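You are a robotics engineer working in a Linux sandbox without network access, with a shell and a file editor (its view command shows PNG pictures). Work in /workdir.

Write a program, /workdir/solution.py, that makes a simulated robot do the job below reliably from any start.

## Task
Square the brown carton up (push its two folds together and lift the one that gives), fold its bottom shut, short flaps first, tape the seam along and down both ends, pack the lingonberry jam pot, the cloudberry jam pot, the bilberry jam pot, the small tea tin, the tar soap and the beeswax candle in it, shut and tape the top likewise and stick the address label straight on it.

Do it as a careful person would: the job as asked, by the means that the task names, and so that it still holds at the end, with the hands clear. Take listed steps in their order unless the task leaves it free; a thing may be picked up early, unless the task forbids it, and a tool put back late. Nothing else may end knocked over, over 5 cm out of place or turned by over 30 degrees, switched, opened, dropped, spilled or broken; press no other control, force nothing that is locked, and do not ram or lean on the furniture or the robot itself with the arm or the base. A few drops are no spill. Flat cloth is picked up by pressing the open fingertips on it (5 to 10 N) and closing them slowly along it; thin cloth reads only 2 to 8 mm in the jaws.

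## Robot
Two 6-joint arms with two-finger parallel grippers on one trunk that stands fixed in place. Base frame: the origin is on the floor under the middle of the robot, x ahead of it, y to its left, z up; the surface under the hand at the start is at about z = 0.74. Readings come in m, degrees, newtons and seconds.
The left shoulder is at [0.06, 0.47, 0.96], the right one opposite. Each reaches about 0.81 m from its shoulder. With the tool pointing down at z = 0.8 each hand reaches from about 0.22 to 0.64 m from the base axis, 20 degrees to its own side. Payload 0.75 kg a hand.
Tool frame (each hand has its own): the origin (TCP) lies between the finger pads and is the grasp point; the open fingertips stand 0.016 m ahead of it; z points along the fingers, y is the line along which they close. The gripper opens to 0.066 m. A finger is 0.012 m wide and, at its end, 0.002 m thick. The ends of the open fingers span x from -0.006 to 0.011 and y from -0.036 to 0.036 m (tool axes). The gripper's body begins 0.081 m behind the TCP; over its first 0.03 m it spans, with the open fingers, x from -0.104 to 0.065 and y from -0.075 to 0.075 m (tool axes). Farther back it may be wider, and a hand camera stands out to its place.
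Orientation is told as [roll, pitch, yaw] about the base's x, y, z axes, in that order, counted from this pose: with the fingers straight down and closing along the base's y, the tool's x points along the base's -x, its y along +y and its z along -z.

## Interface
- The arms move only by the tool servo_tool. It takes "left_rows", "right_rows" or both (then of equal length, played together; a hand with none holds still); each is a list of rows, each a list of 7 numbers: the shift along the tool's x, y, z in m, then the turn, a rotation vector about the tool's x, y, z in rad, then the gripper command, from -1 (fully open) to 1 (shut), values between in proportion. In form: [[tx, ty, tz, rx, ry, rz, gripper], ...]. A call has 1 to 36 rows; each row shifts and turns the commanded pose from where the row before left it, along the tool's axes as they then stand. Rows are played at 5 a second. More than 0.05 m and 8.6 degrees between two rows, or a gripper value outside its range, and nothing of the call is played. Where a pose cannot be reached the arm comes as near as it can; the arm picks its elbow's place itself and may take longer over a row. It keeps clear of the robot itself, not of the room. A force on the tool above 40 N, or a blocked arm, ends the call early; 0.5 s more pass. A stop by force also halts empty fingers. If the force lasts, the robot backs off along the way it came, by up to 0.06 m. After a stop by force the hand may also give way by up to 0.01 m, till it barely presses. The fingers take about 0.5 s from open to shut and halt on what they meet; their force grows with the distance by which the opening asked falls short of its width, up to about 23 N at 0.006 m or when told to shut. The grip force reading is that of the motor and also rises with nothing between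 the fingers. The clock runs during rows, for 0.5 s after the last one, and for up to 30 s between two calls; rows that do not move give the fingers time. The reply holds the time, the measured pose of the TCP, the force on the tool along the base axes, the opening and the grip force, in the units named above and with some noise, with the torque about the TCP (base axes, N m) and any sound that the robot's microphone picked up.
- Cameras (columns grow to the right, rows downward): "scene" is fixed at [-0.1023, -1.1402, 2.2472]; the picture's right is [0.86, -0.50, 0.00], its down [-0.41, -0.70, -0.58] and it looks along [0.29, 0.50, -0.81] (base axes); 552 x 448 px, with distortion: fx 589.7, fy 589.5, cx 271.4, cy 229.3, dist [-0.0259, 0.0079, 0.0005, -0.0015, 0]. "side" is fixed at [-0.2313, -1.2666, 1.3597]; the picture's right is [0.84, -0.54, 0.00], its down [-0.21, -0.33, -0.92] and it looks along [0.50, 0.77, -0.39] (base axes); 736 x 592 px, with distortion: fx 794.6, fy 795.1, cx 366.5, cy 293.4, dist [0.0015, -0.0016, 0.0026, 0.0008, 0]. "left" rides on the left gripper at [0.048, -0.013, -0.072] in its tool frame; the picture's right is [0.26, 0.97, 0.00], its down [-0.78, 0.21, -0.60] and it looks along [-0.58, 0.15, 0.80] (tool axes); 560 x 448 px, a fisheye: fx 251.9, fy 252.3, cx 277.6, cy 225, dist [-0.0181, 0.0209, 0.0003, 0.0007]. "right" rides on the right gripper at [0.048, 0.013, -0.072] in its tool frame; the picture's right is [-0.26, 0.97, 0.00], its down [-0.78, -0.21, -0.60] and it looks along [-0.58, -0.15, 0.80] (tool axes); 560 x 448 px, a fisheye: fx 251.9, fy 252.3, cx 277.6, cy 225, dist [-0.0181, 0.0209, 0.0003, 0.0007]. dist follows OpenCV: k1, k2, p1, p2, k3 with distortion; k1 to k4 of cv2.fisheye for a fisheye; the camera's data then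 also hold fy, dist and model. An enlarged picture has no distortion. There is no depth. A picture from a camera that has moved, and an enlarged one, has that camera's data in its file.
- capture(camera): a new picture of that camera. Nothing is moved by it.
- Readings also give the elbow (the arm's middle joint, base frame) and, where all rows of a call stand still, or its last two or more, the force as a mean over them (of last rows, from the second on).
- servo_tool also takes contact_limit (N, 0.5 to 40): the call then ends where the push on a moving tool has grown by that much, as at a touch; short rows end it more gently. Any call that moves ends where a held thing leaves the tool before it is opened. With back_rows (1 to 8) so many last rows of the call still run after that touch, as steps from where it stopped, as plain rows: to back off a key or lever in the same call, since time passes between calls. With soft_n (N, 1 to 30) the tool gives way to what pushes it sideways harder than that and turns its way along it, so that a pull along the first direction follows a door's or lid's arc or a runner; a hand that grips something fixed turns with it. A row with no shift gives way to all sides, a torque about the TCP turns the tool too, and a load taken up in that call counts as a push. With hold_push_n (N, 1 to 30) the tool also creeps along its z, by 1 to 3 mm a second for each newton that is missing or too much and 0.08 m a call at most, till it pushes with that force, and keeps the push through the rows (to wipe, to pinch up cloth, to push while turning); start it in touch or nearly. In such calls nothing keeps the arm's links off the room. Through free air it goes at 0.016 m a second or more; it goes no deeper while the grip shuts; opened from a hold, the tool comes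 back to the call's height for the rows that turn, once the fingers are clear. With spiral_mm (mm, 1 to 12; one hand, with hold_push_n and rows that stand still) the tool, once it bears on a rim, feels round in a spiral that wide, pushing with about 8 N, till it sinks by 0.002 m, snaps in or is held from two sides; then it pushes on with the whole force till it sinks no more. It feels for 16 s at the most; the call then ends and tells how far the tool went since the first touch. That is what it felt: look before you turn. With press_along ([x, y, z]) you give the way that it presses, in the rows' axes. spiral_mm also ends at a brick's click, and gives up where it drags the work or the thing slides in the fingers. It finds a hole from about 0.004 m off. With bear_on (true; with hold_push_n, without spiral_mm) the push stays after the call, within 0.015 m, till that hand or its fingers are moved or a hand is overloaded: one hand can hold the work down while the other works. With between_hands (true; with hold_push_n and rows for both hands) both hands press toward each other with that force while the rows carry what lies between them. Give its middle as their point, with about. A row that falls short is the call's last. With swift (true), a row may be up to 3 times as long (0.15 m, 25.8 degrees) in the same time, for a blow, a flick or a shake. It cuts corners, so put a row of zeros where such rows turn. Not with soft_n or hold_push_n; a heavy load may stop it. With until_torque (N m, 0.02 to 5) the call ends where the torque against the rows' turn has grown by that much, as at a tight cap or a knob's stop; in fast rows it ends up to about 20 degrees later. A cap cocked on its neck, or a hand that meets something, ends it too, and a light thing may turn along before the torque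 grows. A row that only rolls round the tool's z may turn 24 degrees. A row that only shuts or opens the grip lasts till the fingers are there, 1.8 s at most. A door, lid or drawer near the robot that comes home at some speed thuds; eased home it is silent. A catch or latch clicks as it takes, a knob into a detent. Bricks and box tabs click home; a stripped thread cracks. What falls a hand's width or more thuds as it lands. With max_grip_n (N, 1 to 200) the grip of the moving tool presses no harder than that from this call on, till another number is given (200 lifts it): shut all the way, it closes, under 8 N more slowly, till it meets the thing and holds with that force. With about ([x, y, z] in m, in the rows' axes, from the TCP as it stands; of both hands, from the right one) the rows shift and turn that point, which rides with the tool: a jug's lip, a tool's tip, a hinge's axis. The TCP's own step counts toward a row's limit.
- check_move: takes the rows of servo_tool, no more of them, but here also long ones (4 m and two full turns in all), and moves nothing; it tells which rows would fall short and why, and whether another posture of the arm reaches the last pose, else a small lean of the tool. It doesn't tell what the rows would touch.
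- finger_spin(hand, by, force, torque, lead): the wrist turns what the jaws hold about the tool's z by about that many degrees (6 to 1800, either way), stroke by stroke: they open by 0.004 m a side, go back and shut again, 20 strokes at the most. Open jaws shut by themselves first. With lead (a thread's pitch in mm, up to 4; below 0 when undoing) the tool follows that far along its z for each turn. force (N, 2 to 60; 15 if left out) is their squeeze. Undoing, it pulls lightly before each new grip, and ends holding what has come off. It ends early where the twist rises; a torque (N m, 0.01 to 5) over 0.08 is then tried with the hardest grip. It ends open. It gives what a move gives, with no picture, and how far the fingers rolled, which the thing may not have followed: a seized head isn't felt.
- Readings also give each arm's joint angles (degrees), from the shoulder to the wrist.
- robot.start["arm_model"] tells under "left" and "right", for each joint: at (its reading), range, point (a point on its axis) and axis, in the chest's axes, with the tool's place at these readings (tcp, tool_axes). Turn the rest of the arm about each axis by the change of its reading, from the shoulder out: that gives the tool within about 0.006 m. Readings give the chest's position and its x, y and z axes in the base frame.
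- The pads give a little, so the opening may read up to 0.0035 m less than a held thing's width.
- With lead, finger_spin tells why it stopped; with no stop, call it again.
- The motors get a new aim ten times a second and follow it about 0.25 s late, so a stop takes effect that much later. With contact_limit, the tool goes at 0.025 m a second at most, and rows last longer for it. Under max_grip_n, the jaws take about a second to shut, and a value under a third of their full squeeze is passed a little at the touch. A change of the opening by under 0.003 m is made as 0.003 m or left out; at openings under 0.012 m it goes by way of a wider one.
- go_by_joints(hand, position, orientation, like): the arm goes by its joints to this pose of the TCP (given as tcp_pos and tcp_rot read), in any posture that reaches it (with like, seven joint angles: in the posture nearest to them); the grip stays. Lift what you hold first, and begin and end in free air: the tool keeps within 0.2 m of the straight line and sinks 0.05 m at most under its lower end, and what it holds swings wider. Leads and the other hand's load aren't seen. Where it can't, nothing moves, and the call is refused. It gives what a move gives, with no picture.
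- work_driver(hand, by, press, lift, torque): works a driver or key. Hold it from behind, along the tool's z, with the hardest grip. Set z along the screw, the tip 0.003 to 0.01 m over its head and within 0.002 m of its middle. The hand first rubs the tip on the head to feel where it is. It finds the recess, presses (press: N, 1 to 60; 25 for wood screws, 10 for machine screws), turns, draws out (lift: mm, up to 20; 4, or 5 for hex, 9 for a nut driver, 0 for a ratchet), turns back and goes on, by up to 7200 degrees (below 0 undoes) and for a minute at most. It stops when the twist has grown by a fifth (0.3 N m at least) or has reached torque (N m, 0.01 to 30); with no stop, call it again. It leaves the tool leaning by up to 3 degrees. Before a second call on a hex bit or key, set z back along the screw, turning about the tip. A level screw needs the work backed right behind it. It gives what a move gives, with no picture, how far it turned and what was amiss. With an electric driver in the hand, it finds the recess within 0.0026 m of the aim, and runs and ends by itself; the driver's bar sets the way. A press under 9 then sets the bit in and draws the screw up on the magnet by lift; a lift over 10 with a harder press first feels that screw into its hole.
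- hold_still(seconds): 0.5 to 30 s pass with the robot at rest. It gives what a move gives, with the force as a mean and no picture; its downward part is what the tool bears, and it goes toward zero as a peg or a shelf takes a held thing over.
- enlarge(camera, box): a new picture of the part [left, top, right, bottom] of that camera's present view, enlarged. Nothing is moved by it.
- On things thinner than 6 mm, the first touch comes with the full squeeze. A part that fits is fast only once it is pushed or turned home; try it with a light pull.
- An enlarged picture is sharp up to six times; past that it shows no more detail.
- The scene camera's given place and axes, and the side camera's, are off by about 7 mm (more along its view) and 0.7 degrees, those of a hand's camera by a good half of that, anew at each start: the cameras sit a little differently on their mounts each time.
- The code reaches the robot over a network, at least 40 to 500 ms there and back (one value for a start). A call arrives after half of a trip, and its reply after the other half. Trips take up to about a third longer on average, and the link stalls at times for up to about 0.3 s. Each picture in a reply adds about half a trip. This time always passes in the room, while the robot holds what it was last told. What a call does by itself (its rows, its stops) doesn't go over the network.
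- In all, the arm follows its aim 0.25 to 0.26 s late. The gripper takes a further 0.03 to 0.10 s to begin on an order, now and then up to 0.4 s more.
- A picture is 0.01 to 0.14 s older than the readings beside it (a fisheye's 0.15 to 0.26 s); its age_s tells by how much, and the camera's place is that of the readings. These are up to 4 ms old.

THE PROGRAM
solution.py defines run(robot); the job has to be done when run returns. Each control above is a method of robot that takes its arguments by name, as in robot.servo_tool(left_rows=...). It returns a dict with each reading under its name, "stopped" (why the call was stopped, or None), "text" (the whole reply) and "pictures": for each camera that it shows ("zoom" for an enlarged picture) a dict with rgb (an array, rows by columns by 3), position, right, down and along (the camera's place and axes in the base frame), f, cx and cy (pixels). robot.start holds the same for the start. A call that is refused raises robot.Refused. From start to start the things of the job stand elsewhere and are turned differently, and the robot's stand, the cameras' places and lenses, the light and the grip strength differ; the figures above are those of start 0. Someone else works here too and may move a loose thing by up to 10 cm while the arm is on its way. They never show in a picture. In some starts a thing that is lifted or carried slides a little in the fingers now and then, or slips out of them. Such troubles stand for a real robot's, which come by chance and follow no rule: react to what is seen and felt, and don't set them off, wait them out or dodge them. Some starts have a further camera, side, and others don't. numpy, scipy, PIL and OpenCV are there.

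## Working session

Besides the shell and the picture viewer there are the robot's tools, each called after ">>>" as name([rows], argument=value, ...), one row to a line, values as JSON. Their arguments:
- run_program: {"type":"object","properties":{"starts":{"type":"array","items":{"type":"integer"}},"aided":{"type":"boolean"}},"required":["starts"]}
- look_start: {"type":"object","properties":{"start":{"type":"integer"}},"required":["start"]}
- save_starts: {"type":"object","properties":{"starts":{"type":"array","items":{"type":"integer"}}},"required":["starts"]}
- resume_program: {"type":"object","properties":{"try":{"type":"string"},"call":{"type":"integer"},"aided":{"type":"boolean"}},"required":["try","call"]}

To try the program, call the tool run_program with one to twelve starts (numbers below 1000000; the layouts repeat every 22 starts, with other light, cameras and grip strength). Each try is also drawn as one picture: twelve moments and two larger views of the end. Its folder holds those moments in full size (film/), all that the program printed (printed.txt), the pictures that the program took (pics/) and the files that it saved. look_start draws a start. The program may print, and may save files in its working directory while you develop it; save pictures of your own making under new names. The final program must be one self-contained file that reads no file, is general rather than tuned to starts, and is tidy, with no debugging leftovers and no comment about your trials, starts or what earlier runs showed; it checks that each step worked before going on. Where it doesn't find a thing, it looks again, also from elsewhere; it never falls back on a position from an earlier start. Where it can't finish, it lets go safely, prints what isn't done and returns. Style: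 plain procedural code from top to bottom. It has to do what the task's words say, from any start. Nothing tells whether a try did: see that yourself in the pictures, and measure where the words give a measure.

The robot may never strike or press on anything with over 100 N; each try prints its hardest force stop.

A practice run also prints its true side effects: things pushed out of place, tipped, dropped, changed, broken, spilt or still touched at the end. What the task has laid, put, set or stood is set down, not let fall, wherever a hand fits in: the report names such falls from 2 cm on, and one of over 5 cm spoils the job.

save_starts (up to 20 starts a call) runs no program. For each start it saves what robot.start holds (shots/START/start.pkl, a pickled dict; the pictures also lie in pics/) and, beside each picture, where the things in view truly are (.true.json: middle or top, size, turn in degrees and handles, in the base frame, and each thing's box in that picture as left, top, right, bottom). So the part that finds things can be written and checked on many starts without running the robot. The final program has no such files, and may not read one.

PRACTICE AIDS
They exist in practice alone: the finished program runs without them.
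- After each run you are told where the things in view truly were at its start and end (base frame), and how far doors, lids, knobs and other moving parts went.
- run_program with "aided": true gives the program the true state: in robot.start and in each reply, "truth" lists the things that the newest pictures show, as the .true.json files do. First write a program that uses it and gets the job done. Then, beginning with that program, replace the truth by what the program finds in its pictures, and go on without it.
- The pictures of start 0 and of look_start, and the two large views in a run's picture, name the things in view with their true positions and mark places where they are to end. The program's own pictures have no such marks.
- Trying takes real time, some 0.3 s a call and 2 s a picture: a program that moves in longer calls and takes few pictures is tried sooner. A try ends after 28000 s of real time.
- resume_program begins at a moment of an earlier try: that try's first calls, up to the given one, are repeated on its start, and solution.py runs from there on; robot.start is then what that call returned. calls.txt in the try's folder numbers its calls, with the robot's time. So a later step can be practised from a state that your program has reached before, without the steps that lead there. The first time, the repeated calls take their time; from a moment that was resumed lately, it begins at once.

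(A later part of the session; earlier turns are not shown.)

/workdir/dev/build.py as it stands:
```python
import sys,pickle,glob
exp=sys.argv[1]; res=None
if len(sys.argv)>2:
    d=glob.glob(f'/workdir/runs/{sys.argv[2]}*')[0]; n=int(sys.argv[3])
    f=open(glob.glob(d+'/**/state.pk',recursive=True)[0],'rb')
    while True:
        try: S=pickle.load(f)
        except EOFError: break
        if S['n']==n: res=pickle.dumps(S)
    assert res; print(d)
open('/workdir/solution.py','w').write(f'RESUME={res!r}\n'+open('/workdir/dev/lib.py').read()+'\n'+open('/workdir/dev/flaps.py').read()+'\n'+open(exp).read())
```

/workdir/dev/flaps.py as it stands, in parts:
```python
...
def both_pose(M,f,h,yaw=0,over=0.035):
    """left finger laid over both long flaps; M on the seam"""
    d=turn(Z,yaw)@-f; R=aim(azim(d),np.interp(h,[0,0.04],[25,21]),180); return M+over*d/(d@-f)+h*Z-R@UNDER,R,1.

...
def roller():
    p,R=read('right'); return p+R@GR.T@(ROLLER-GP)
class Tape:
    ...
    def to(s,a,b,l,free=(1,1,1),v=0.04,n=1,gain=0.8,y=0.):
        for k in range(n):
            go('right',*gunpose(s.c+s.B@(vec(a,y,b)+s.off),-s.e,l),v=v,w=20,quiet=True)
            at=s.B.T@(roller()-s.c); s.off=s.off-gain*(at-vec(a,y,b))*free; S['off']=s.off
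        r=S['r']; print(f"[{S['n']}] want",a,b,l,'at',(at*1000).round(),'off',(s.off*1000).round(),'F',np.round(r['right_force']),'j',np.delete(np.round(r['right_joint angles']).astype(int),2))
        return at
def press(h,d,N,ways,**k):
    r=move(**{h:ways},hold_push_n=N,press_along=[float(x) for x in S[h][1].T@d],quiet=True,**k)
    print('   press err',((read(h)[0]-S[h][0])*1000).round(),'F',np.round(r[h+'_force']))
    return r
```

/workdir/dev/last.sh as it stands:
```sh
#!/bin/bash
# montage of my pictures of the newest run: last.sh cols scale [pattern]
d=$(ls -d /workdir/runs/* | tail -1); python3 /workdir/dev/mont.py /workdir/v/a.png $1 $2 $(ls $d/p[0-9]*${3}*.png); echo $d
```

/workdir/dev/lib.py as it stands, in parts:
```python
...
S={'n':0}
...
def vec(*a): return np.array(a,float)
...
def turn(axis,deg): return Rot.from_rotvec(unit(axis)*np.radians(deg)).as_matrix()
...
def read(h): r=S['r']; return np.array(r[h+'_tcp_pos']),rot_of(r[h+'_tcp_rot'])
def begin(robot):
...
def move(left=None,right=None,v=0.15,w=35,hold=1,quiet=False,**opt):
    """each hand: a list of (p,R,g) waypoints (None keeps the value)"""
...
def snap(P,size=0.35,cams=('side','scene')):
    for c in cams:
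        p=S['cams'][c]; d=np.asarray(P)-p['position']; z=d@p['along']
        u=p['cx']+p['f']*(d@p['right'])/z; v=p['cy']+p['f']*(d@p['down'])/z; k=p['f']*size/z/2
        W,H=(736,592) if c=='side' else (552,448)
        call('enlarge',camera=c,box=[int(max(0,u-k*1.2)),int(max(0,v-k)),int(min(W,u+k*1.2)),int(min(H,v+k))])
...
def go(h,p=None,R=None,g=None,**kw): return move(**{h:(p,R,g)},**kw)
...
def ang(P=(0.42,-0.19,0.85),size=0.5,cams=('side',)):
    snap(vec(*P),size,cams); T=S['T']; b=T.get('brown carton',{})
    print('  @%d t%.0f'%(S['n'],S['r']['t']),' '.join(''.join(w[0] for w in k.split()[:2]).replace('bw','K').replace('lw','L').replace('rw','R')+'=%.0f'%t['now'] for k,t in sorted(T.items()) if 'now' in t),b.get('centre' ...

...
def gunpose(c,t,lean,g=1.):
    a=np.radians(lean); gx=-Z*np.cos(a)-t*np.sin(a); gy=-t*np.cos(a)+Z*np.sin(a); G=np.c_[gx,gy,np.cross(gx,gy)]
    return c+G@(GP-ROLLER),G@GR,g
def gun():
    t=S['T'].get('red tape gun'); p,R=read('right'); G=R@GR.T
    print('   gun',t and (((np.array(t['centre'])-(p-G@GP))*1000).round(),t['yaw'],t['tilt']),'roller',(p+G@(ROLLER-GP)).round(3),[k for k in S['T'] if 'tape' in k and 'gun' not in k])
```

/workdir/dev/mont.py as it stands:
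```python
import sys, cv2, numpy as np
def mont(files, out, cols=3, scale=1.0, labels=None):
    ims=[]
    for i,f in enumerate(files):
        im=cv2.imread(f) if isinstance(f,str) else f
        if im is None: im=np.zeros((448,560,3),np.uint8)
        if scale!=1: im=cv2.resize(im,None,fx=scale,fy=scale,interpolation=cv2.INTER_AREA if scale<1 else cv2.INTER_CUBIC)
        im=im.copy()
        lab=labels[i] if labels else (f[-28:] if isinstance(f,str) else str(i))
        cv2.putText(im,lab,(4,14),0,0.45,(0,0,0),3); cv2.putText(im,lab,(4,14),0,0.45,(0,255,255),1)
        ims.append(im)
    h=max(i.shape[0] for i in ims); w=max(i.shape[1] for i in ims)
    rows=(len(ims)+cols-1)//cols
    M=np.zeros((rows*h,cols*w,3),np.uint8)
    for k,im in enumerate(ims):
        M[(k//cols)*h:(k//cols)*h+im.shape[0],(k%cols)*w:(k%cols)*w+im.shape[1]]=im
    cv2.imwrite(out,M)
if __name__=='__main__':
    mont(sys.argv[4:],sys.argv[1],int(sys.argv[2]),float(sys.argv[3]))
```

View /workdir/start0/pics/000_side.png

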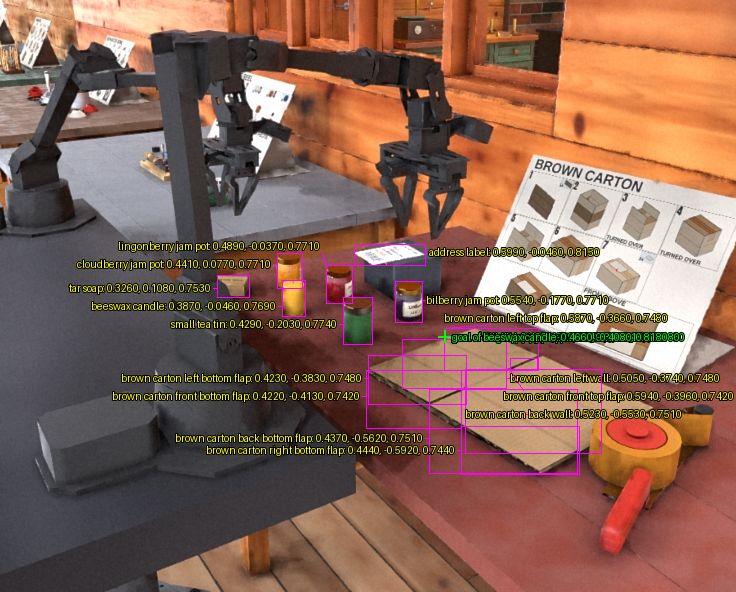

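View /workdir/v/a.png

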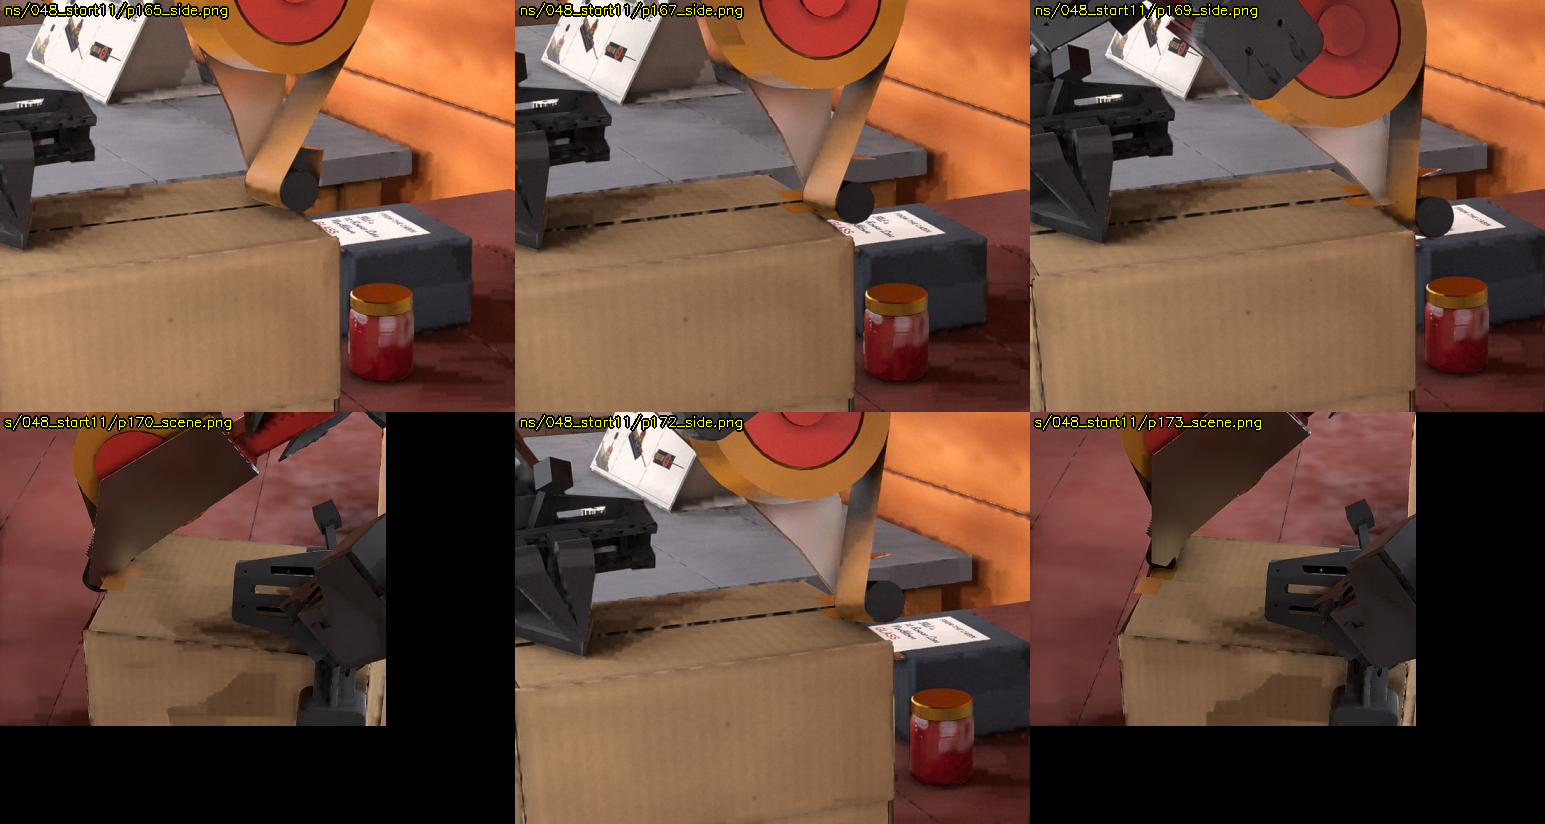

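```bash
cd /workdir
cat > dev/e.py <<'E'
def run(robot):
    begin(robot)
    c=vec(0.365,-0.0635,0.914); e=turn(Z,-4)@X; f=np.cross(Z,e); T=Tape(c,e)
    def look(a=0.05,cams=('side',)): snap(c+a*e,0.2,cams); gun(); print('  at',(T.B.T@(roller()-c)*1000).round())
    T.to(0.085,0.025,10,(0,0,0)); T.to(0.08,0.016,10,(0,0,0)); look()
    for N in (1,3,6):
        press('right',-Z,N,[(None,)],hold=6)
        press('right',-Z,N,[(S['right'][0]-0.025*e,)],v=0.02); look()
    go('right',S['right'][0]+0.03*Z); look(0.03,('side','scene'))
    go('right',S['right'][0]+0.04*Z-0.02*e); look(0.03,('side','scene'))
E
python3 dev/build.py dev/e.py 046 162; python3 dev/dry.py
```

```text
/workdir/runs/046_start11
[163] want 0.085 0.025 10 at [89.  4. 45.] off [ 4.  4. 20.] F [10.  8.  4.] j [ 34  15  70  50  56 107]
[164] want 0.08 0.016 10 at [84.  4. 36.] off [ 4.  4. 20.] F [10.  8.  4.] j [ 34  15  73  51  54 106]
   gun (array([-42.,  -0., -23.]), -30.0, 81) roller [ 0.449 -0.065  0.95 ] []
  at [84.  4. 36.]
   press err [0. 0. 0.] F [10.  8.  4.]
   press err [0. 0. 0.] F [10.  8.  4.]
   gun (array([-17.,  -2., -23.]), -30.0, 81) roller [ 0.424 -0.063  0.95 ] []
  at [59.  4. 36.]
   press err [0. 0. 0.] F [10.  8.  4.]
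   press err [0. 0. 0.] F [10.  8.  4.]
   gun (array([  8.,  -4., -23.]), -30.0, 81) roller [ 0.399 -0.062  0.95 ] []
  at [34.  4. 36.]
   press err [0. 0. 0.] F [10.  8.  4.]
   press err [0. 0. 0.] F [10.  8.  4.]
   gun (array([ 33.,  -5., -23.]), -30.0, 81) roller [ 0.374 -0.06   0.95 ] []
  at [ 9.  4. 36.]
   gun (array([ 33.,  -5., -53.]), -30.0, 81) roller [ 0.374 -0.06   0.98 ] []
  at [ 9.  4. 66.]
   gun (array([ 53.,  -7., -93.]), -30.0, 81) roller [ 0.354 -0.059  1.02 ] []
  at [-11.   4. 106.]
dry ok 180
```

>>> resume_program(try="046_start11", call=162, aided=true)

```text
start 11: the program ran to its end; ended at 294 s after 18 calls; force stops 0; side effects: parcel back bottom is still touched; parcel gun is still touched; picture: runs/049_start11/film.png
truly, at the start (base frame, m): brown carton middle [0.463, -0.125, 0.742], turned -96.0 degrees; lingonberry jam pot middle [0.582, 0.04, 0.771], turned -177.0 degrees; brown carton inside top [0.422, -0.121, 0.818], turned -96.0 degrees; cloudberry jam pot middle [0.36, 0.078, 0.771], turned 178.0 degrees; bilberry jam pot middle [0.352, 0.171, 0.771], turned 70.0 degrees; small tea tin middle [0.45, 0.185, 0.774], turned -1.0 degrees; tar soap middle [0.494, 0.282, 0.753], turned -86.0 degrees; beeswax candle middle [0.452, 0.042, 0.769], turned -46.0 degrees; address label middle [0.625, 0.159, 0.815], turned -93.0 degrees; brown carton left bottom flap middle [0.384, -0.087, 0.748], turned to 0.0 degrees (shut 90.0, open 0.0); brown carton front bottom flap middle [0.378, -0.117, 0.742], turned to 0.0 degrees (shut 90.0, open 0.0); brown carton left wall middle [0.466, -0.095, 0.748], turned to 2.0 degrees (shut 90.0, open 0.0); brown carton back bottom flap middle [0.363, -0.266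, 0.751], turned to 0.0 degrees (shut 90.0, open 0.0); brown carton right bottom flap middle [0.364, -0.296, 0.744], turned to -0.0 degrees (shut 90.0, open 0.0); brown carton back wall middle [0.449, -0.274, 0.751], turned to 178.0 degrees (shut 90.0, open 0.0); brown carton right wall middle [0.446, -0.304, 0.744], turned to 2.0 degrees (shut 90.0, open 0.0)
truly, at the end (base frame, m): brown carton middle [0.374, 0.013, 0.864], turned 176.0 degrees; lingonberry jam pot middle [0.592, 0.039, 0.771], turned 179.0 degrees; brown carton inside top [0.368, -0.064, 0.906], turned 176.0 degrees; cloudberry jam pot middle [0.418, 0.371, 0.771], turned 176.0 degrees; bilberry jam pot middle [0.352, 0.171, 0.771], turned 70.0 degrees; small tea tin middle [0.45, 0.185, 0.774], turned -1.0 degrees; tar soap middle [0.494, 0.282, 0.753], turned -86.0 degrees; beeswax candle middle [0.331, 0.297, 0.769], turned -47.0 degrees; address label middle [0.625, 0.159, 0.815], turned -93.0 degrees; brown carton right bottom flap middle [0.296, -0.06, 0.908], turned to 90.0 degrees (shut 90.0, open 0.0); brown carton back bottom flap middle [0.359, -0.102, 0.912], turned to 90.3 degrees (shut 90.0, open 0.0); brown carton right wall middle [0.258, -0.056, 0.864], turned to 87.4 degrees (shut 90.0, open 0.0); red tape gun middle [0.382, -0.063, 1.113], turned -12.0 degrees; brown carton front bottom flap middle [0.371, -0.025, 0.912], turned to 90.2 degrees (shut 90.0, open 0.0); brown carton back wall middle [0.356, -0.14, 0.864], turned to 92.6 degrees (shut 90.0, open 0.0); brown carton left bottom flap middle [0.433, -0.067, 0.908], turned to 90.0 degrees (shut 90.0, open 0.0)
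truly, parts that move: brown carton left bottom flap turns from 90 (shut) to 0 (open) degrees: 0 at the start, 0 to 90 on the way, 90 at the end; brown carton front bottom flap turns from 90 (shut) to 0 (open) degrees: 0 at the start, 0 to 90.2 on the way, 90.2 at the end; brown carton left wall turns from 90 (shut) to 0 (open) degrees: 2 at the start, 2 to 2 on the way, 2 at the end; brown carton back bottom flap turns from 90 (shut) to 0 (open) degrees: 0 at the start, 0 to 90.3 on the way, 90.3 at the end; brown carton right bottom flap turns from 90 (shut) to 0 (open) degrees: -0 at the start, -0 to 90 on the way, 90 at the end; brown carton back wall turns from 90 (shut) to 0 (open) degrees: 178 at the start, 92.6 to 178 on the way, 92.6 at the end; brown carton right wall turns from 90 (shut) to 0 (open) degrees: 2 at the start, 2 to 87.4 on the way, 87.4 at the end
[163] want 0.085 0.025 10 at [83. -1. 36.] off [ 4.  4. 20.] F [-12.  -7. -10.] j [ 34  15  72  49  56 108]
[164] want 0.08 0.016 10 at [82. -2. 24.] off [ 4.  4. 20.] F [7. 3. 0.] j [ 34  15  74  50  55 106]
   gun (array([ 2.,  1., -7.]), 9.0, 91) roller [ 0.446 -0.072  0.938] []
  at [82. -2. 24.]
   press err [  2.  -1. -17.] F [8. 4. 3.]
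  !! ['heard: rip']
   press err [  4.   0. -18.] F [14.  8.  0.]
   gun (array([ 2.,  1., -6.]), 10.0, 91) roller [ 0.425 -0.067  0.932] []
  at [60.  1. 18.]
  !! ['heard: rip']
   press err [  2.  -1. -18.] F [10.  6.  5.]
  !! ['heard: rip']
   press err [  4.  -2. -18.] F [9. 5. 6.]
   gun (array([ 2.,  1., -6.]), 9.0, 91) roller [ 0.405 -0.065  0.932] []
  at [40.  1. 18.]
   press err [  3.  -2. -18.] F [8. 5. 8.]
  !! ['heard: rip, rip']
   press err [  4.  -3. -19.] F [8. 5. 9.]
   gun (array([ 1., -1., -6.]), 3.0, 90) roller [ 0.384 -0.062  0.931] []
  at [19.  3. 17.]
[175] r p [ 0.374 -0.055  1.141] e [  1  -3 -38] [-0.9  1.  -0.2] F [-5 -4 -8] gap 0.0217 j [ 41   3  89  49  47 108]
   gun (array([ 2., -1., -6.]), -5.0, 89) roller [ 0.371 -0.067  0.943] []
  at [ 7. -3. 29.]
[178] r p [ 0.356 -0.049  1.17 ] e [  2   2 -48] [-1.9  1.7 -0.2] F [  3   3 -10] gap 0.0217 j [ 43   2  85  43  50 117]
   gun (array([ 2., -3., -7.]), -12.0, 88) roller [ 0.351 -0.063  0.972] []
  at [-14.  -1.  58.]
```

```bash
cd /workdir; dev/last.sh 4 0.8
```

```text
/workdir/runs/049_start11
```

View /workdir/v/a.png

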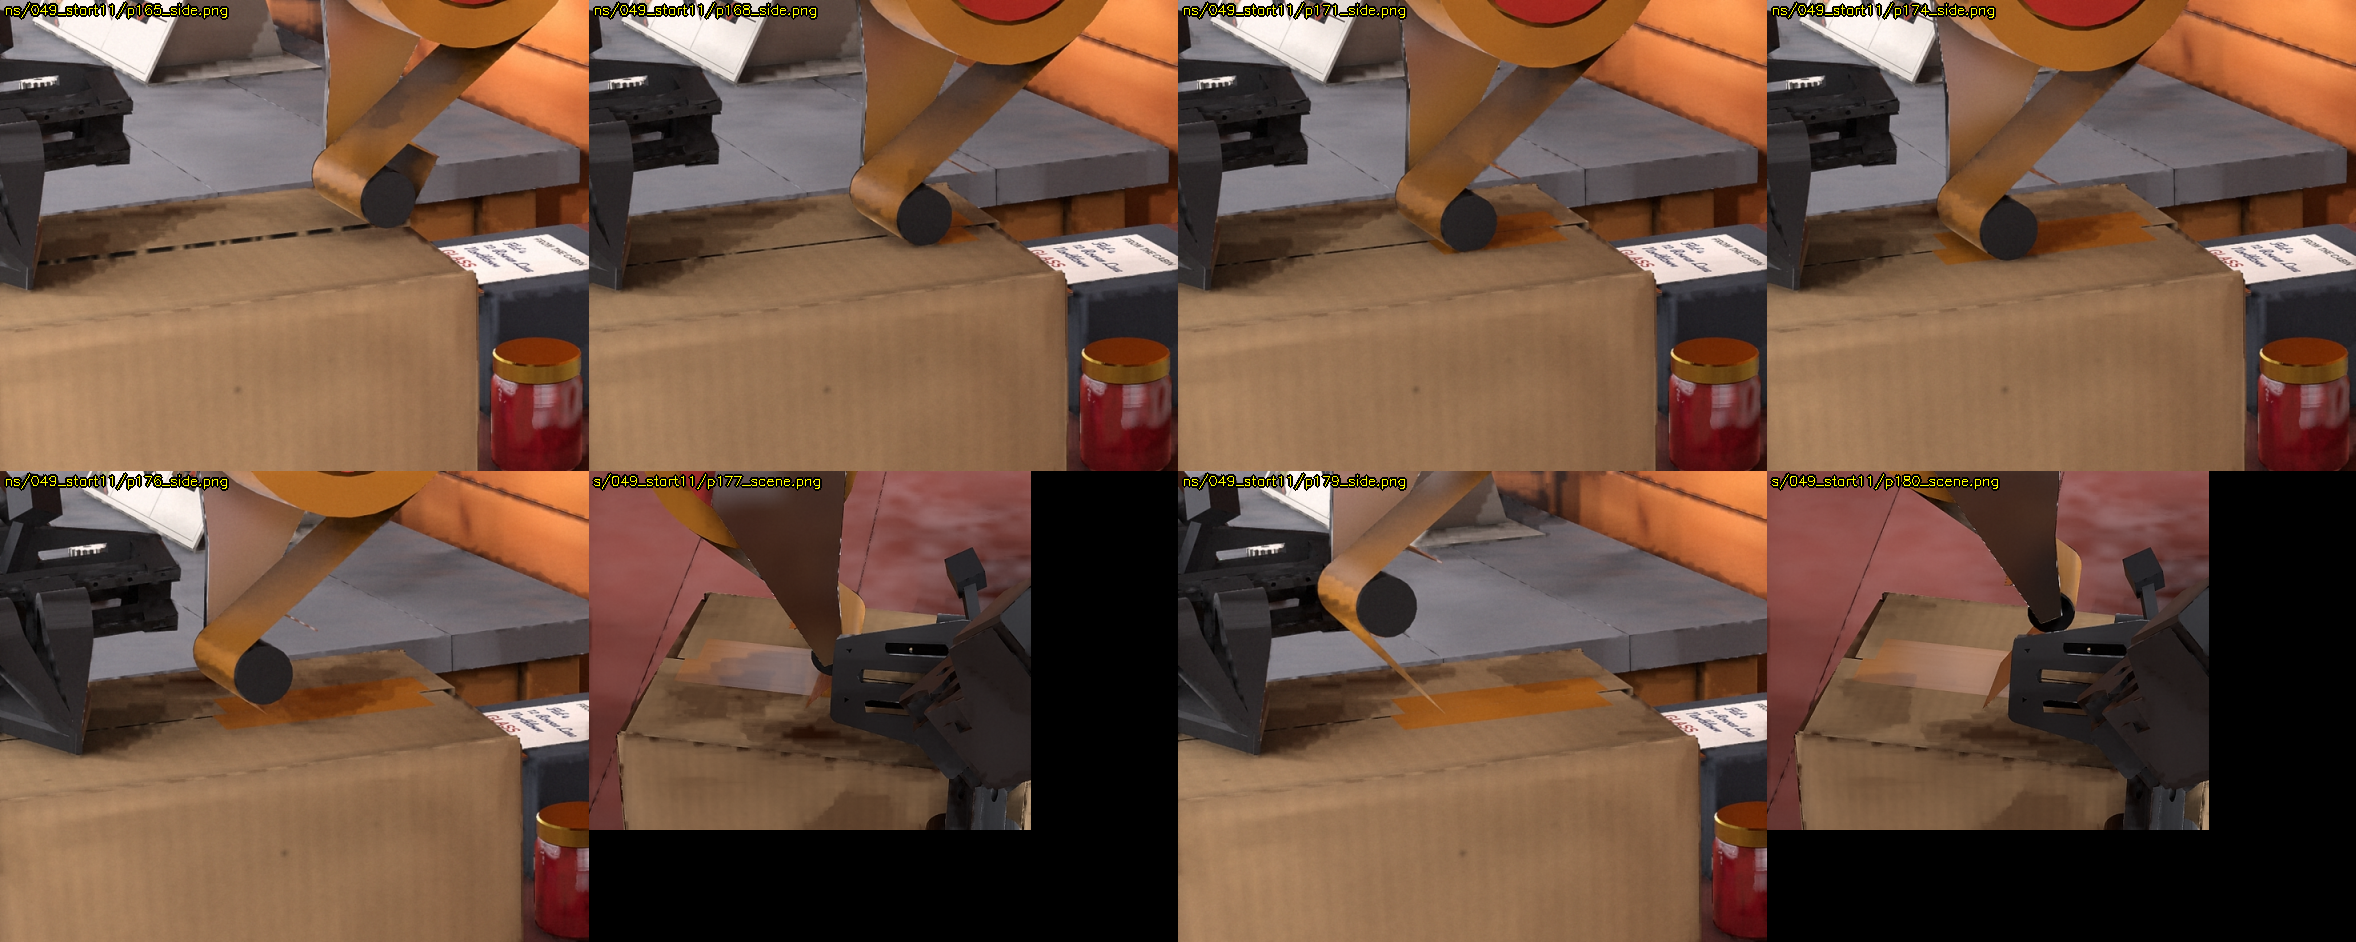

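```bash
cd /workdir
cat > dev/e.py <<'E'
def run(robot):
    begin(robot)
    c=vec(0.365,-0.0635,0.914); e=turn(Z,-4)@X; f=np.cross(Z,e); T=Tape(c,e)
    def look(a=-0.08,cams=('side',),s=0.2): snap(c+a*e,s,cams); gun(); print('  at',(T.B.T@(roller()-c)*1000).round())
    def both(hs,over,**k): move(left=[both_pose(c-0.002*Z-0.04*e,f,h,10,over=over) for h in hs],**k)
    go('left',S['left'][0]+0.045*Z); ang(c,0.3)
    both([0.03,0.012],-0.05,quiet=True); both([-0.015],-0.05,v=0.04); ang(c,0.3)
    press('right',-Z,2,[(None,)],hold=2)
    press('right',-Z,2,[(S['right'][0]-0.105*e,)],v=0.04); look()
    S['right'][0]=read('right')[0]+vec(0,0,0.008); T.off=T.B.T@(S['right'][0]-gunpose(roller(),-e,10)[0]); print(T.off)
    for a,b,l in ((-0.10,0.012,14),(-0.11,0.010,18),(-0.117,0.003,22),(-0.119,-0.01,25),(-0.119,-0.02,25),(-0.119,-0.03,25),(-0.119,-0.04,25)):
        T.to(a,b,l,(0,1,0)); look()
    T.to(-0.15,-0.04,25,(0,0,0)); look()
E
python3 dev/build.py dev/e.py 049 174; python3 dev/dry.py
```

```text
/workdir/runs/049_start11
   press err [0. 0. 0.] F [8. 5. 9.]
   press err [0. 0. 0.] F [8. 5. 9.]
   gun (array([112., -11., -24.]), 3.0, 90) roller [ 0.269 -0.053  0.95 ] []
  at [-96.   4.  36.]
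[ 4.84032770e-19 -6.92199111e-18  8.00000000e-03]
[181] want -0.1 0.012 14 at [-100.    0.   20.] off [ 0. -0.  8.] F [8. 5. 9.] j [ 58 -12 109  38  29 120]
   gun (array([126.,  -7., -10.]), 3.0, 90) roller [ 0.265 -0.057  0.934] []
  at [-100.    0.   20.]
[183] want -0.11 0.01 18 at [-110.    0.   18.] off [ 0. -0.  8.] F [8. 5. 9.] j [ 64 -14 112  28  23 128]
   gun (array([146.,  -9.,  -8.]), 3.0, 90) roller [ 0.255 -0.056  0.932] []
  at [-110.    0.   18.]
[185] want -0.117 0.003 22 at [-117.   -0.   11.] off [ 0. -0.  8.] F [8. 5. 9.] j [ 69 -15 116  13  18 140]
   gun (array([164., -10.,  -1.]), 3.0, 90) roller [ 0.248 -0.055  0.925] []
  at [-117.   -0.   11.]
[187] want -0.119 -0.01 25 at [-119.   -0.   -2.] off [ 0. -0.  8.] F [8. 5. 9.] j [ 73 -15 119  -2  13 153]
   gun (array([174., -11.,  12.]), 3.0, 90) roller [ 0.246 -0.055  0.912] []
  at [-119.   -0.   -2.]
[189] want -0.119 -0.02 25 at [-119.   -0.  -12.] off [ 0. -0.  8.] F [8. 5. 9.] j [ 73 -15 121  -2  11 154]
   gun (array([174., -11.,  22.]), 3.0, 90) roller [ 0.246 -0.055  0.902] []
  at [-119.   -0.  -12.]
[191] want -0.119 -0.03 25 at [-119.   -0.  -22.] off [ 0. -0.  8.] F [8. 5. 9.] j [ 73 -14 122  -2   9 154]
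   gun (array([174., -11.,  32.]), 3.0, 90) roller [ 0.246 -0.055  0.892] []
  at [-119.   -0.  -22.]
[193] want -0.119 -0.04 25 at [-119.   -0.  -32.] off [ 0. -0.  8.] F [8. 5. 9.] j [ 73 -14 124  -3   7 155]
   gun (array([174., -11.,  42.]), 3.0, 90) roller [ 0.246 -0.055  0.882] []
  at [-119.   -0.  -32.]
   BAD track right reach 0.333..0.337 min [ 73 -14 123 -40   7 158] max [ 79 -13 124  -6   9 194]
dry ABORT at 194
[]
[('run', 246), ('to', 225), ('go', 125), ('move', 43), ('track', 164)]
```

```bash
cd /workdir; python3 - <<'E'
s=open('dev/e.py').read()
s=s.replace("((-0.10,0.012,14),(-0.11,0.010,18),(-0.117,0.003,22),(-0.119,-0.01,25),(-0.119,-0.02,25),(-0.119,-0.03,25),(-0.119,-0.04,25))","((-0.10,0.016,12),(-0.112,0.012,15),(-0.119,0.003,18),(-0.119,-0.01,18),(-0.119,-0.02,18),(-0.121,-0.035,18))").replace("T.to(-0.15,-0.04,25,(0,0,0))","T.to(-0.15,-0.0,12,(0,0,0))")
open('dev/e.py','w').write(s)
E
python3 dev/build.py dev/e.py 049 174; python3 dev/dry.py | grep -v "gun\|  at"
```

```text
/workdir/runs/049_start11
   press err [0. 0. 0.] F [8. 5. 9.]
   press err [0. 0. 0.] F [8. 5. 9.]
[ 4.84032770e-19 -6.92199111e-18  8.00000000e-03]
[181] want -0.1 0.016 12 at [-100.    0.   24.] off [ 0. -0.  8.] F [8. 5. 9.] j [ 57 -11 107  40  31 119]
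[183] want -0.112 0.012 15 at [-112.    0.   20.] off [ 0. -0.  8.] F [8. 5. 9.] j [ 61 -13 110  33  26 125]
[185] want -0.119 0.003 18 at [-119.   -0.   11.] off [ 0. -0.  8.] F [8. 5. 9.] j [ 66 -14 114  26  21 131]
[187] want -0.119 -0.01 18 at [-119.   -0.   -2.] off [ 0. -0.  8.] F [8. 5. 9.] j [ 66 -14 116  29  19 127]
[189] want -0.119 -0.02 18 at [-119.    0.  -12.] off [ 0. -0.  8.] F [8. 5. 9.] j [ 66 -13 117  32  17 124]
[191] want -0.121 -0.035 18 at [-121.   -0.  -27.] off [ 0. -0.  8.] F [8. 5. 9.] j [ 66 -13 120  37  15 119]
[193] want -0.15 -0.0 12 at [-150.   -0.    8.] off [ 0. -0.  8.] F [8. 5. 9.] j [ 66 -14 114  30  24 132]
dry ok 194
```

>>> resume_program(try="049_start11", call=174, aided=true)

```text
start 11: the program ran to its end; ended at 311 s after 22 calls; force stops 0; side effects: parcel front bottom is still touched; parcel gun is still touched; picture: runs/050_start11/film.png
truly, at the start (base frame, m): brown carton middle [0.463, -0.125, 0.742], turned -96.0 degrees; lingonberry jam pot middle [0.582, 0.04, 0.771], turned -177.0 degrees; brown carton inside top [0.422, -0.121, 0.818], turned -96.0 degrees; cloudberry jam pot middle [0.36, 0.078, 0.771], turned 178.0 degrees; bilberry jam pot middle [0.352, 0.171, 0.771], turned 70.0 degrees; small tea tin middle [0.45, 0.185, 0.774], turned -1.0 degrees; tar soap middle [0.494, 0.282, 0.753], turned -86.0 degrees; beeswax candle middle [0.452, 0.042, 0.769], turned -46.0 degrees; address label middle [0.625, 0.159, 0.815], turned -93.0 degrees; brown carton left bottom flap middle [0.384, -0.087, 0.748], turned to 0.0 degrees (shut 90.0, open 0.0); brown carton front bottom flap middle [0.378, -0.117, 0.742], turned to 0.0 degrees (shut 90.0, open 0.0); brown carton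 left wall middle [0.466, -0.095, 0.748], turned to 2.0 degrees (shut 90.0, open 0.0); brown carton back bottom flap middle [0.363, -0.266, 0.751], turned to 0.0 degrees (shut 90.0, open 0.0); brown carton right bottom flap middle [0.364, -0.296, 0.744], turned to -0.0 degrees (shut 90.0, open 0.0); brown carton back wall middle [0.449, -0.274, 0.751], turned to 178.0 degrees (shut 90.0, open 0.0); brown carton right wall middle [0.446, -0.304, 0.744], turned to 2.0 degrees (shut 90.0, open 0.0)
truly, at the end (base frame, m): brown carton middle [0.373, 0.012, 0.864], turned 176.0 degrees; lingonberry jam pot middle [0.592, 0.039, 0.771], turned 179.0 degrees; brown carton inside top [0.368, -0.064, 0.906], turned 176.0 degrees; cloudberry jam pot middle [0.418, 0.371, 0.771], turned 176.0 degrees; bilberry jam pot middle [0.352, 0.171, 0.771], turned 70.0 degrees; small tea tin middle [0.45, 0.185, 0.774], turned -1.0 degrees; tar soap middle [0.494, 0.282, 0.753], turned -86.0 degrees; beeswax candle middle [0.331, 0.297, 0.769], turned -47.0 degrees; address label middle [0.625, 0.159, 0.815], turned -93.0 degrees; brown carton right bottom flap middle [0.296, -0.061, 0.908], turned to 90.0 degrees (shut 90.0, open 0.0); brown carton front bottom flap middle [0.371, -0.026, 0.912], turned to 90.3 degrees (shut 90.0, open 0.0); red tape gun middle [0.244, -0.082, 1.074], turned -3.0 degrees; brown carton right wall middle [0.258, -0.057, 0.864], turned to 87.4 degrees (shut 90.0, open 0.0); brown carton back bottom flap middle [0.359, -0.102, 0.912], turned to 90.3 degrees (shut 90.0, open 0.0); brown carton left bottom flap middle [0.433, -0.067, 0.908], turned to 90.0 degrees (shut 90.0, open 0.0); brown carton back wall middle [0.356, -0.141, 0.864], turned to 92.6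 degrees (shut 90.0, open 0.0)
truly, parts that move: brown carton left bottom flap turns from 90 (shut) to 0 (open) degrees: 0 at the start, 0 to 90 on the way, 90 at the end; brown carton front bottom flap turns from 90 (shut) to 0 (open) degrees: 0 at the start, 0 to 90.3 on the way, 90.3 at the end; brown carton left wall turns from 90 (shut) to 0 (open) degrees: 2 at the start, 2 to 2 on the way, 2 at the end; brown carton back bottom flap turns from 90 (shut) to 0 (open) degrees: 0 at the start, 0 to 90.3 on the way, 90.3 at the end; brown carton right bottom flap turns from 90 (shut) to 0 (open) degrees: -0 at the start, -0 to 90 on the way, 90 at the end; brown carton back wall turns from 90 (shut) to 0 (open) degrees: 178 at the start, 92.6 to 178 on the way, 92.6 at the end; brown carton right wall turns from 90 (shut) to 0 (open) degrees: 2 at the start, 2 to 87.4 on the way, 87.4 at the end
[175] l p [ 0.303 -0.066  0.929] e [  2  -1 -23] [1.8 0.9 0.3] F [ 3 -3 -5] gap 0.0 j [ 58  26 102 108  25  58]
  @176 t292 bb=90 K=93 fb=90 lb=90 rb=90 R=87 [0.374, 0.013, 0.864] 176.0 90
[178] l p [ 0.324 -0.006  0.925] e [ 5 -9 18] [-2.8 -0.7  0.5] F [-6  4 16] gap 0.0 j [ 50  22 113 120  36  41]
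  @179 t295 bb=90 K=93 fb=90 lb=90 rb=90 R=87 [0.374, 0.013, 0.864] 176.0 90
   press err [  2.  -2. -19.] F [2. 1. 3.]
  !! ['heard: rip, rip']
   press err [  2.  -2. -19.] F [6. 6. 6.]
   gun (array([ 2., -3., -6.]), -2.0, 89) roller [ 0.275 -0.055  0.931] []
  at [-90.   2.  17.]
[-0.00325561  0.00015026  0.00794334]
[183] want -0.1 0.016 12 at [-98.   1.  18.] off [-3. -1.  8.] F [6. 5. 6.] j [ 58 -11 109  40  29 118]
   gun (array([ 2., -3., -6.]), -1.0, 90) roller [ 0.267 -0.055  0.932] []
  at [-98.   1.  18.]
[185] want -0.112 0.012 15 at [-106.    1.   18.] off [-3. -2.  8.] F [6. 6. 7.] j [ 62 -14 112  33  24 122]
   gun (array([ 3., -3., -6.]), -1.0, 89) roller [ 0.259 -0.055  0.932] []
  at [-106.    1.   18.]
[187] want -0.119 0.003 18 at [-114.    3.   16.] off [-3. -4.  8.] F [ 4.  4. 11.] j [ 67 -16 116  25  18 129]
   gun (array([ 5., -4., -5.]), -1.0, 89) roller [ 0.251 -0.052  0.93 ] []
  at [-114.    3.   16.]
[189] want -0.119 -0.01 18 at [-118.    8.   13.] off [ -3. -11.   8.] F [ 2.  5. 17.] j [ 67 -16 117  29  16 125]
   gun (array([ 5., -5., -2.]), -2.0, 88) roller [ 0.248 -0.047  0.927] []
  at [-118.    8.   13.]
[191] want -0.119 -0.02 18 at [-120.    8.   12.] off [ -3. -17.   8.] F [ 2.  6. 23.] j [ 67 -17 119  34  15 119]
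   gun (array([ 6., -5., -2.]), 0.0, 89) roller [ 0.246 -0.048  0.926] []
  at [-120.    8.   12.]
[193] want -0.121 -0.035 18 at [-124.   10.    9.] off [ -3. -25.   8.] F [ 2.  8. 28.] j [ 68 -18 122  41  12 112]
   gun (array([ 6., -5.,  0.]), 1.0, 89) roller [ 0.242 -0.045  0.923] []
  at [-124.   10.    9.]
  !! ['heard: rip']
[195] want -0.15 -0.0 12 at [-136.  -22.    7.] off [ -3. -25.   8.] F [0. 1. 3.] j [ 65 -20 120  33  22 123]
   gun (array([10., -4.,  3.]), -3.0, 88) roller [ 0.228 -0.076  0.921] []
  at [-136.  -22.    7.]
```

```bash
cd /workdir; dev/last.sh 4 0.7
```

```text
/workdir/runs/050_start11
```

View /workdir/v/a.png

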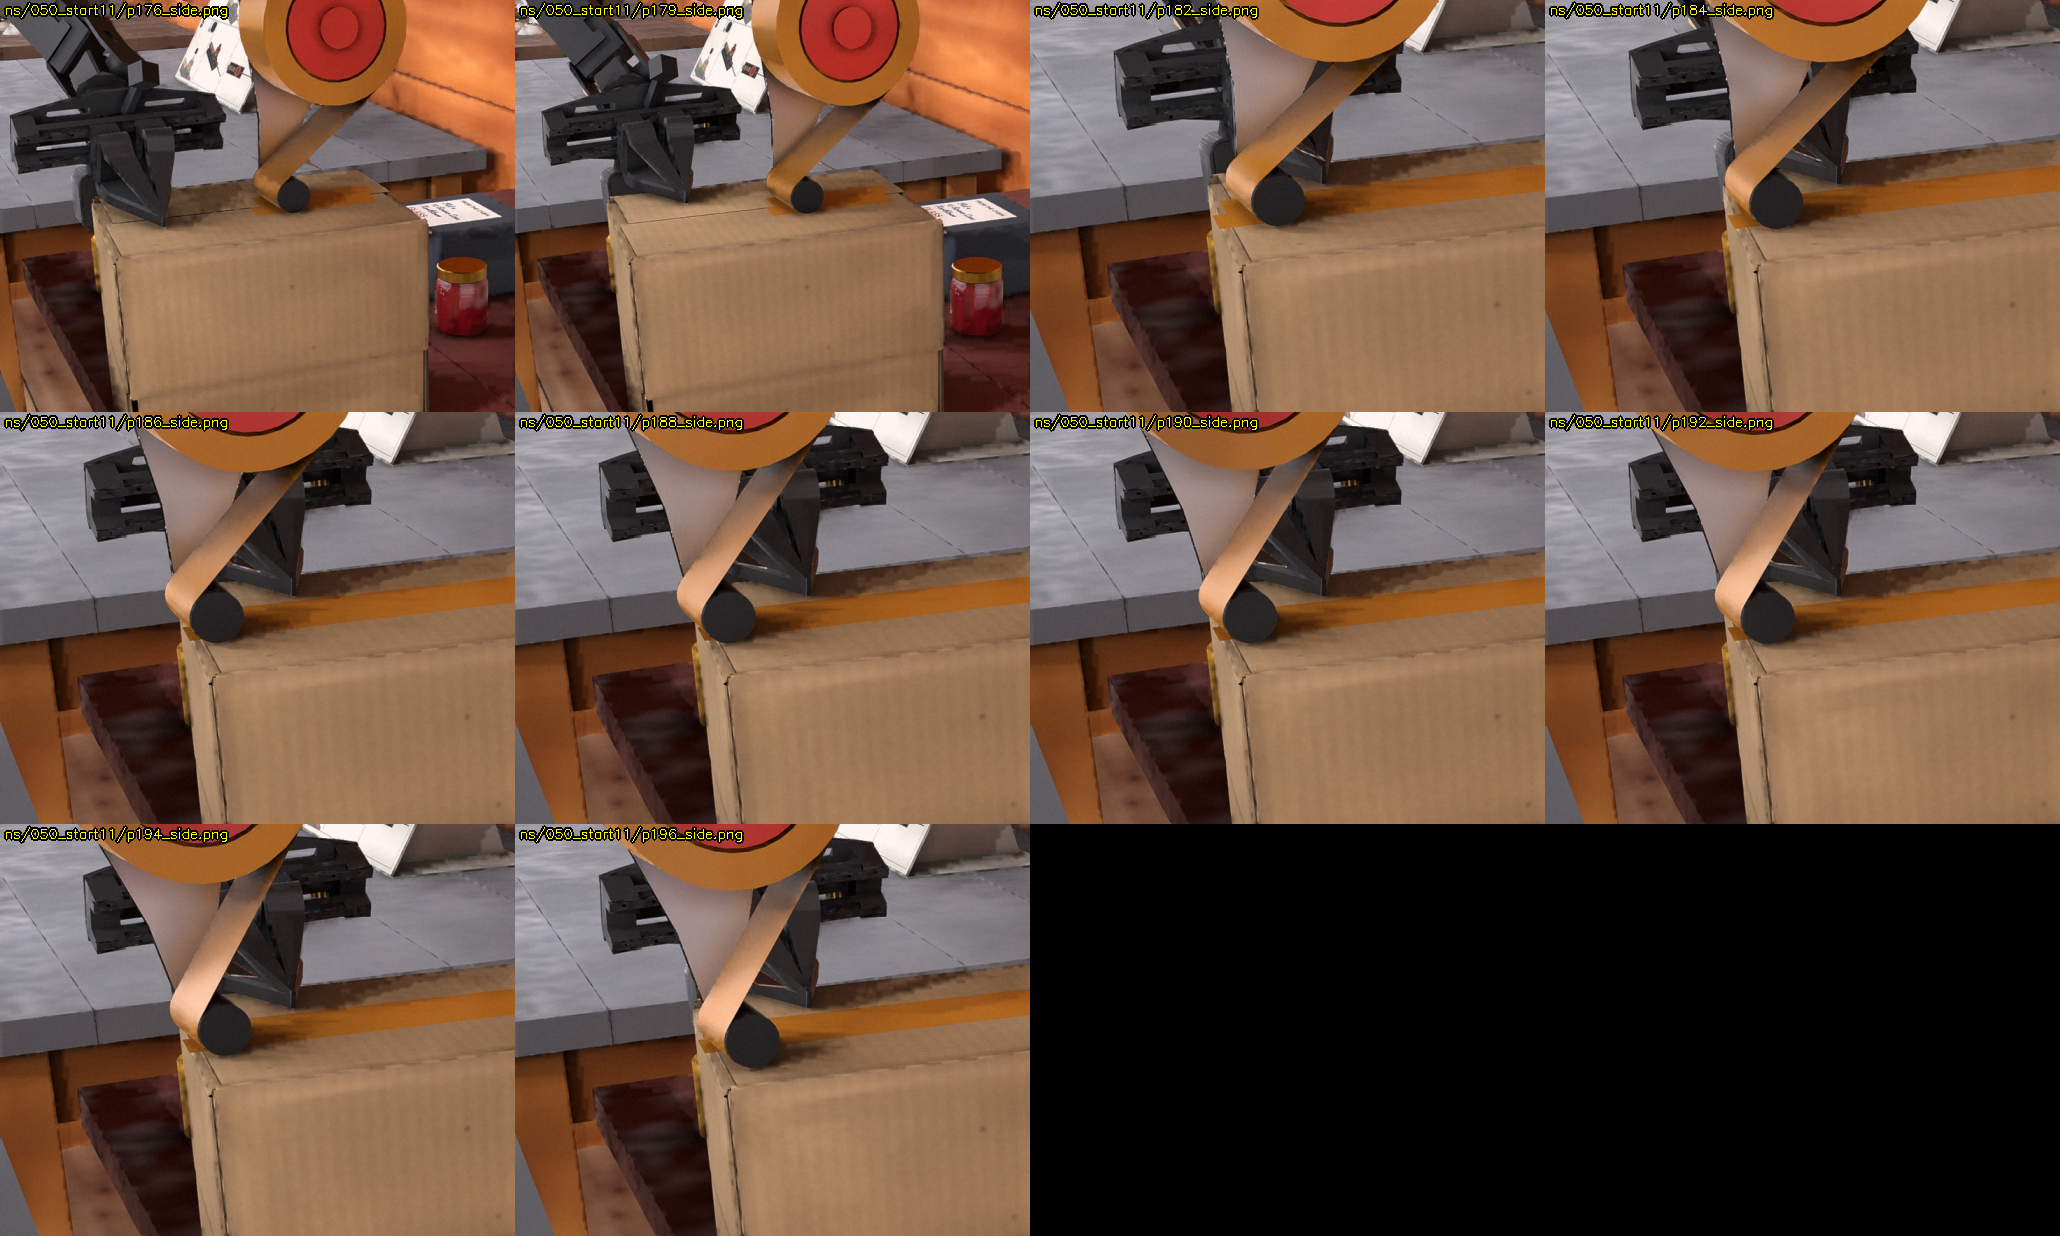

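```bash
cd /workdir
cat > dev/e.py <<'E'
def run(robot):
    begin(robot)
    c=vec(0.365,-0.0635,0.914); e=turn(Z,-4)@X; f=np.cross(Z,e); T=Tape(c,e)
    def look(a=-0.09,cams=('side',),s=0.17): snap(c+a*e,s,cams); gun(); print('  at',(T.B.T@(roller()-c)*1000).round())
    S['right'][0]=read('right')[0]+vec(0,0,0.019); T.off=vec(-0.002,0.002,0.012)
    for a,b,l in ((-0.11,0.018,10),(-0.135,0.018,12),(-0.135,0.0,18)):
        T.to(a,b,l,(0,0,0)); look()
    press('right',e,1,[(None,)],hold=8); look()
    for k in range(4):
        press('right',e,1,[(S['right'][0]-0.009*Z,)],v=0.02); look()
    go('right',S['right'][0]-0.04*e); look()
    go('right',S['right'][0]+0.06*Z); look()
E
python3 dev/build.py dev/e.py 050 181; python3 dev/dry.py | grep -v "gun\|  at"
```

```text
/workdir/runs/050_start11
[182] want -0.11 0.018 10 at [-112.    2.   30.] off [-2.  2. 12.] F [6. 6. 6.] j [ 57 -11 106  39  33 123]
[184] want -0.135 0.018 12 at [-137.    2.   30.] off [-2.  2. 12.] F [6. 6. 6.] j [ 63 -14 109  30  29 132]
[186] want -0.135 0.0 18 at [-137.    2.   12.] off [-2.  2. 12.] F [6. 6. 6.] j [ 69 -15 114  17  20 140]
   press err [0. 0. 0.] F [6. 6. 6.]
   press err [0. 0. 0.] F [6. 6. 6.]
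   press err [0. 0. 0.] F [6. 6. 6.]
   press err [0. 0. 0.] F [6. 6. 6.]
   press err [0. 0. 0.] F [6. 6. 6.]
dry ok 201
```

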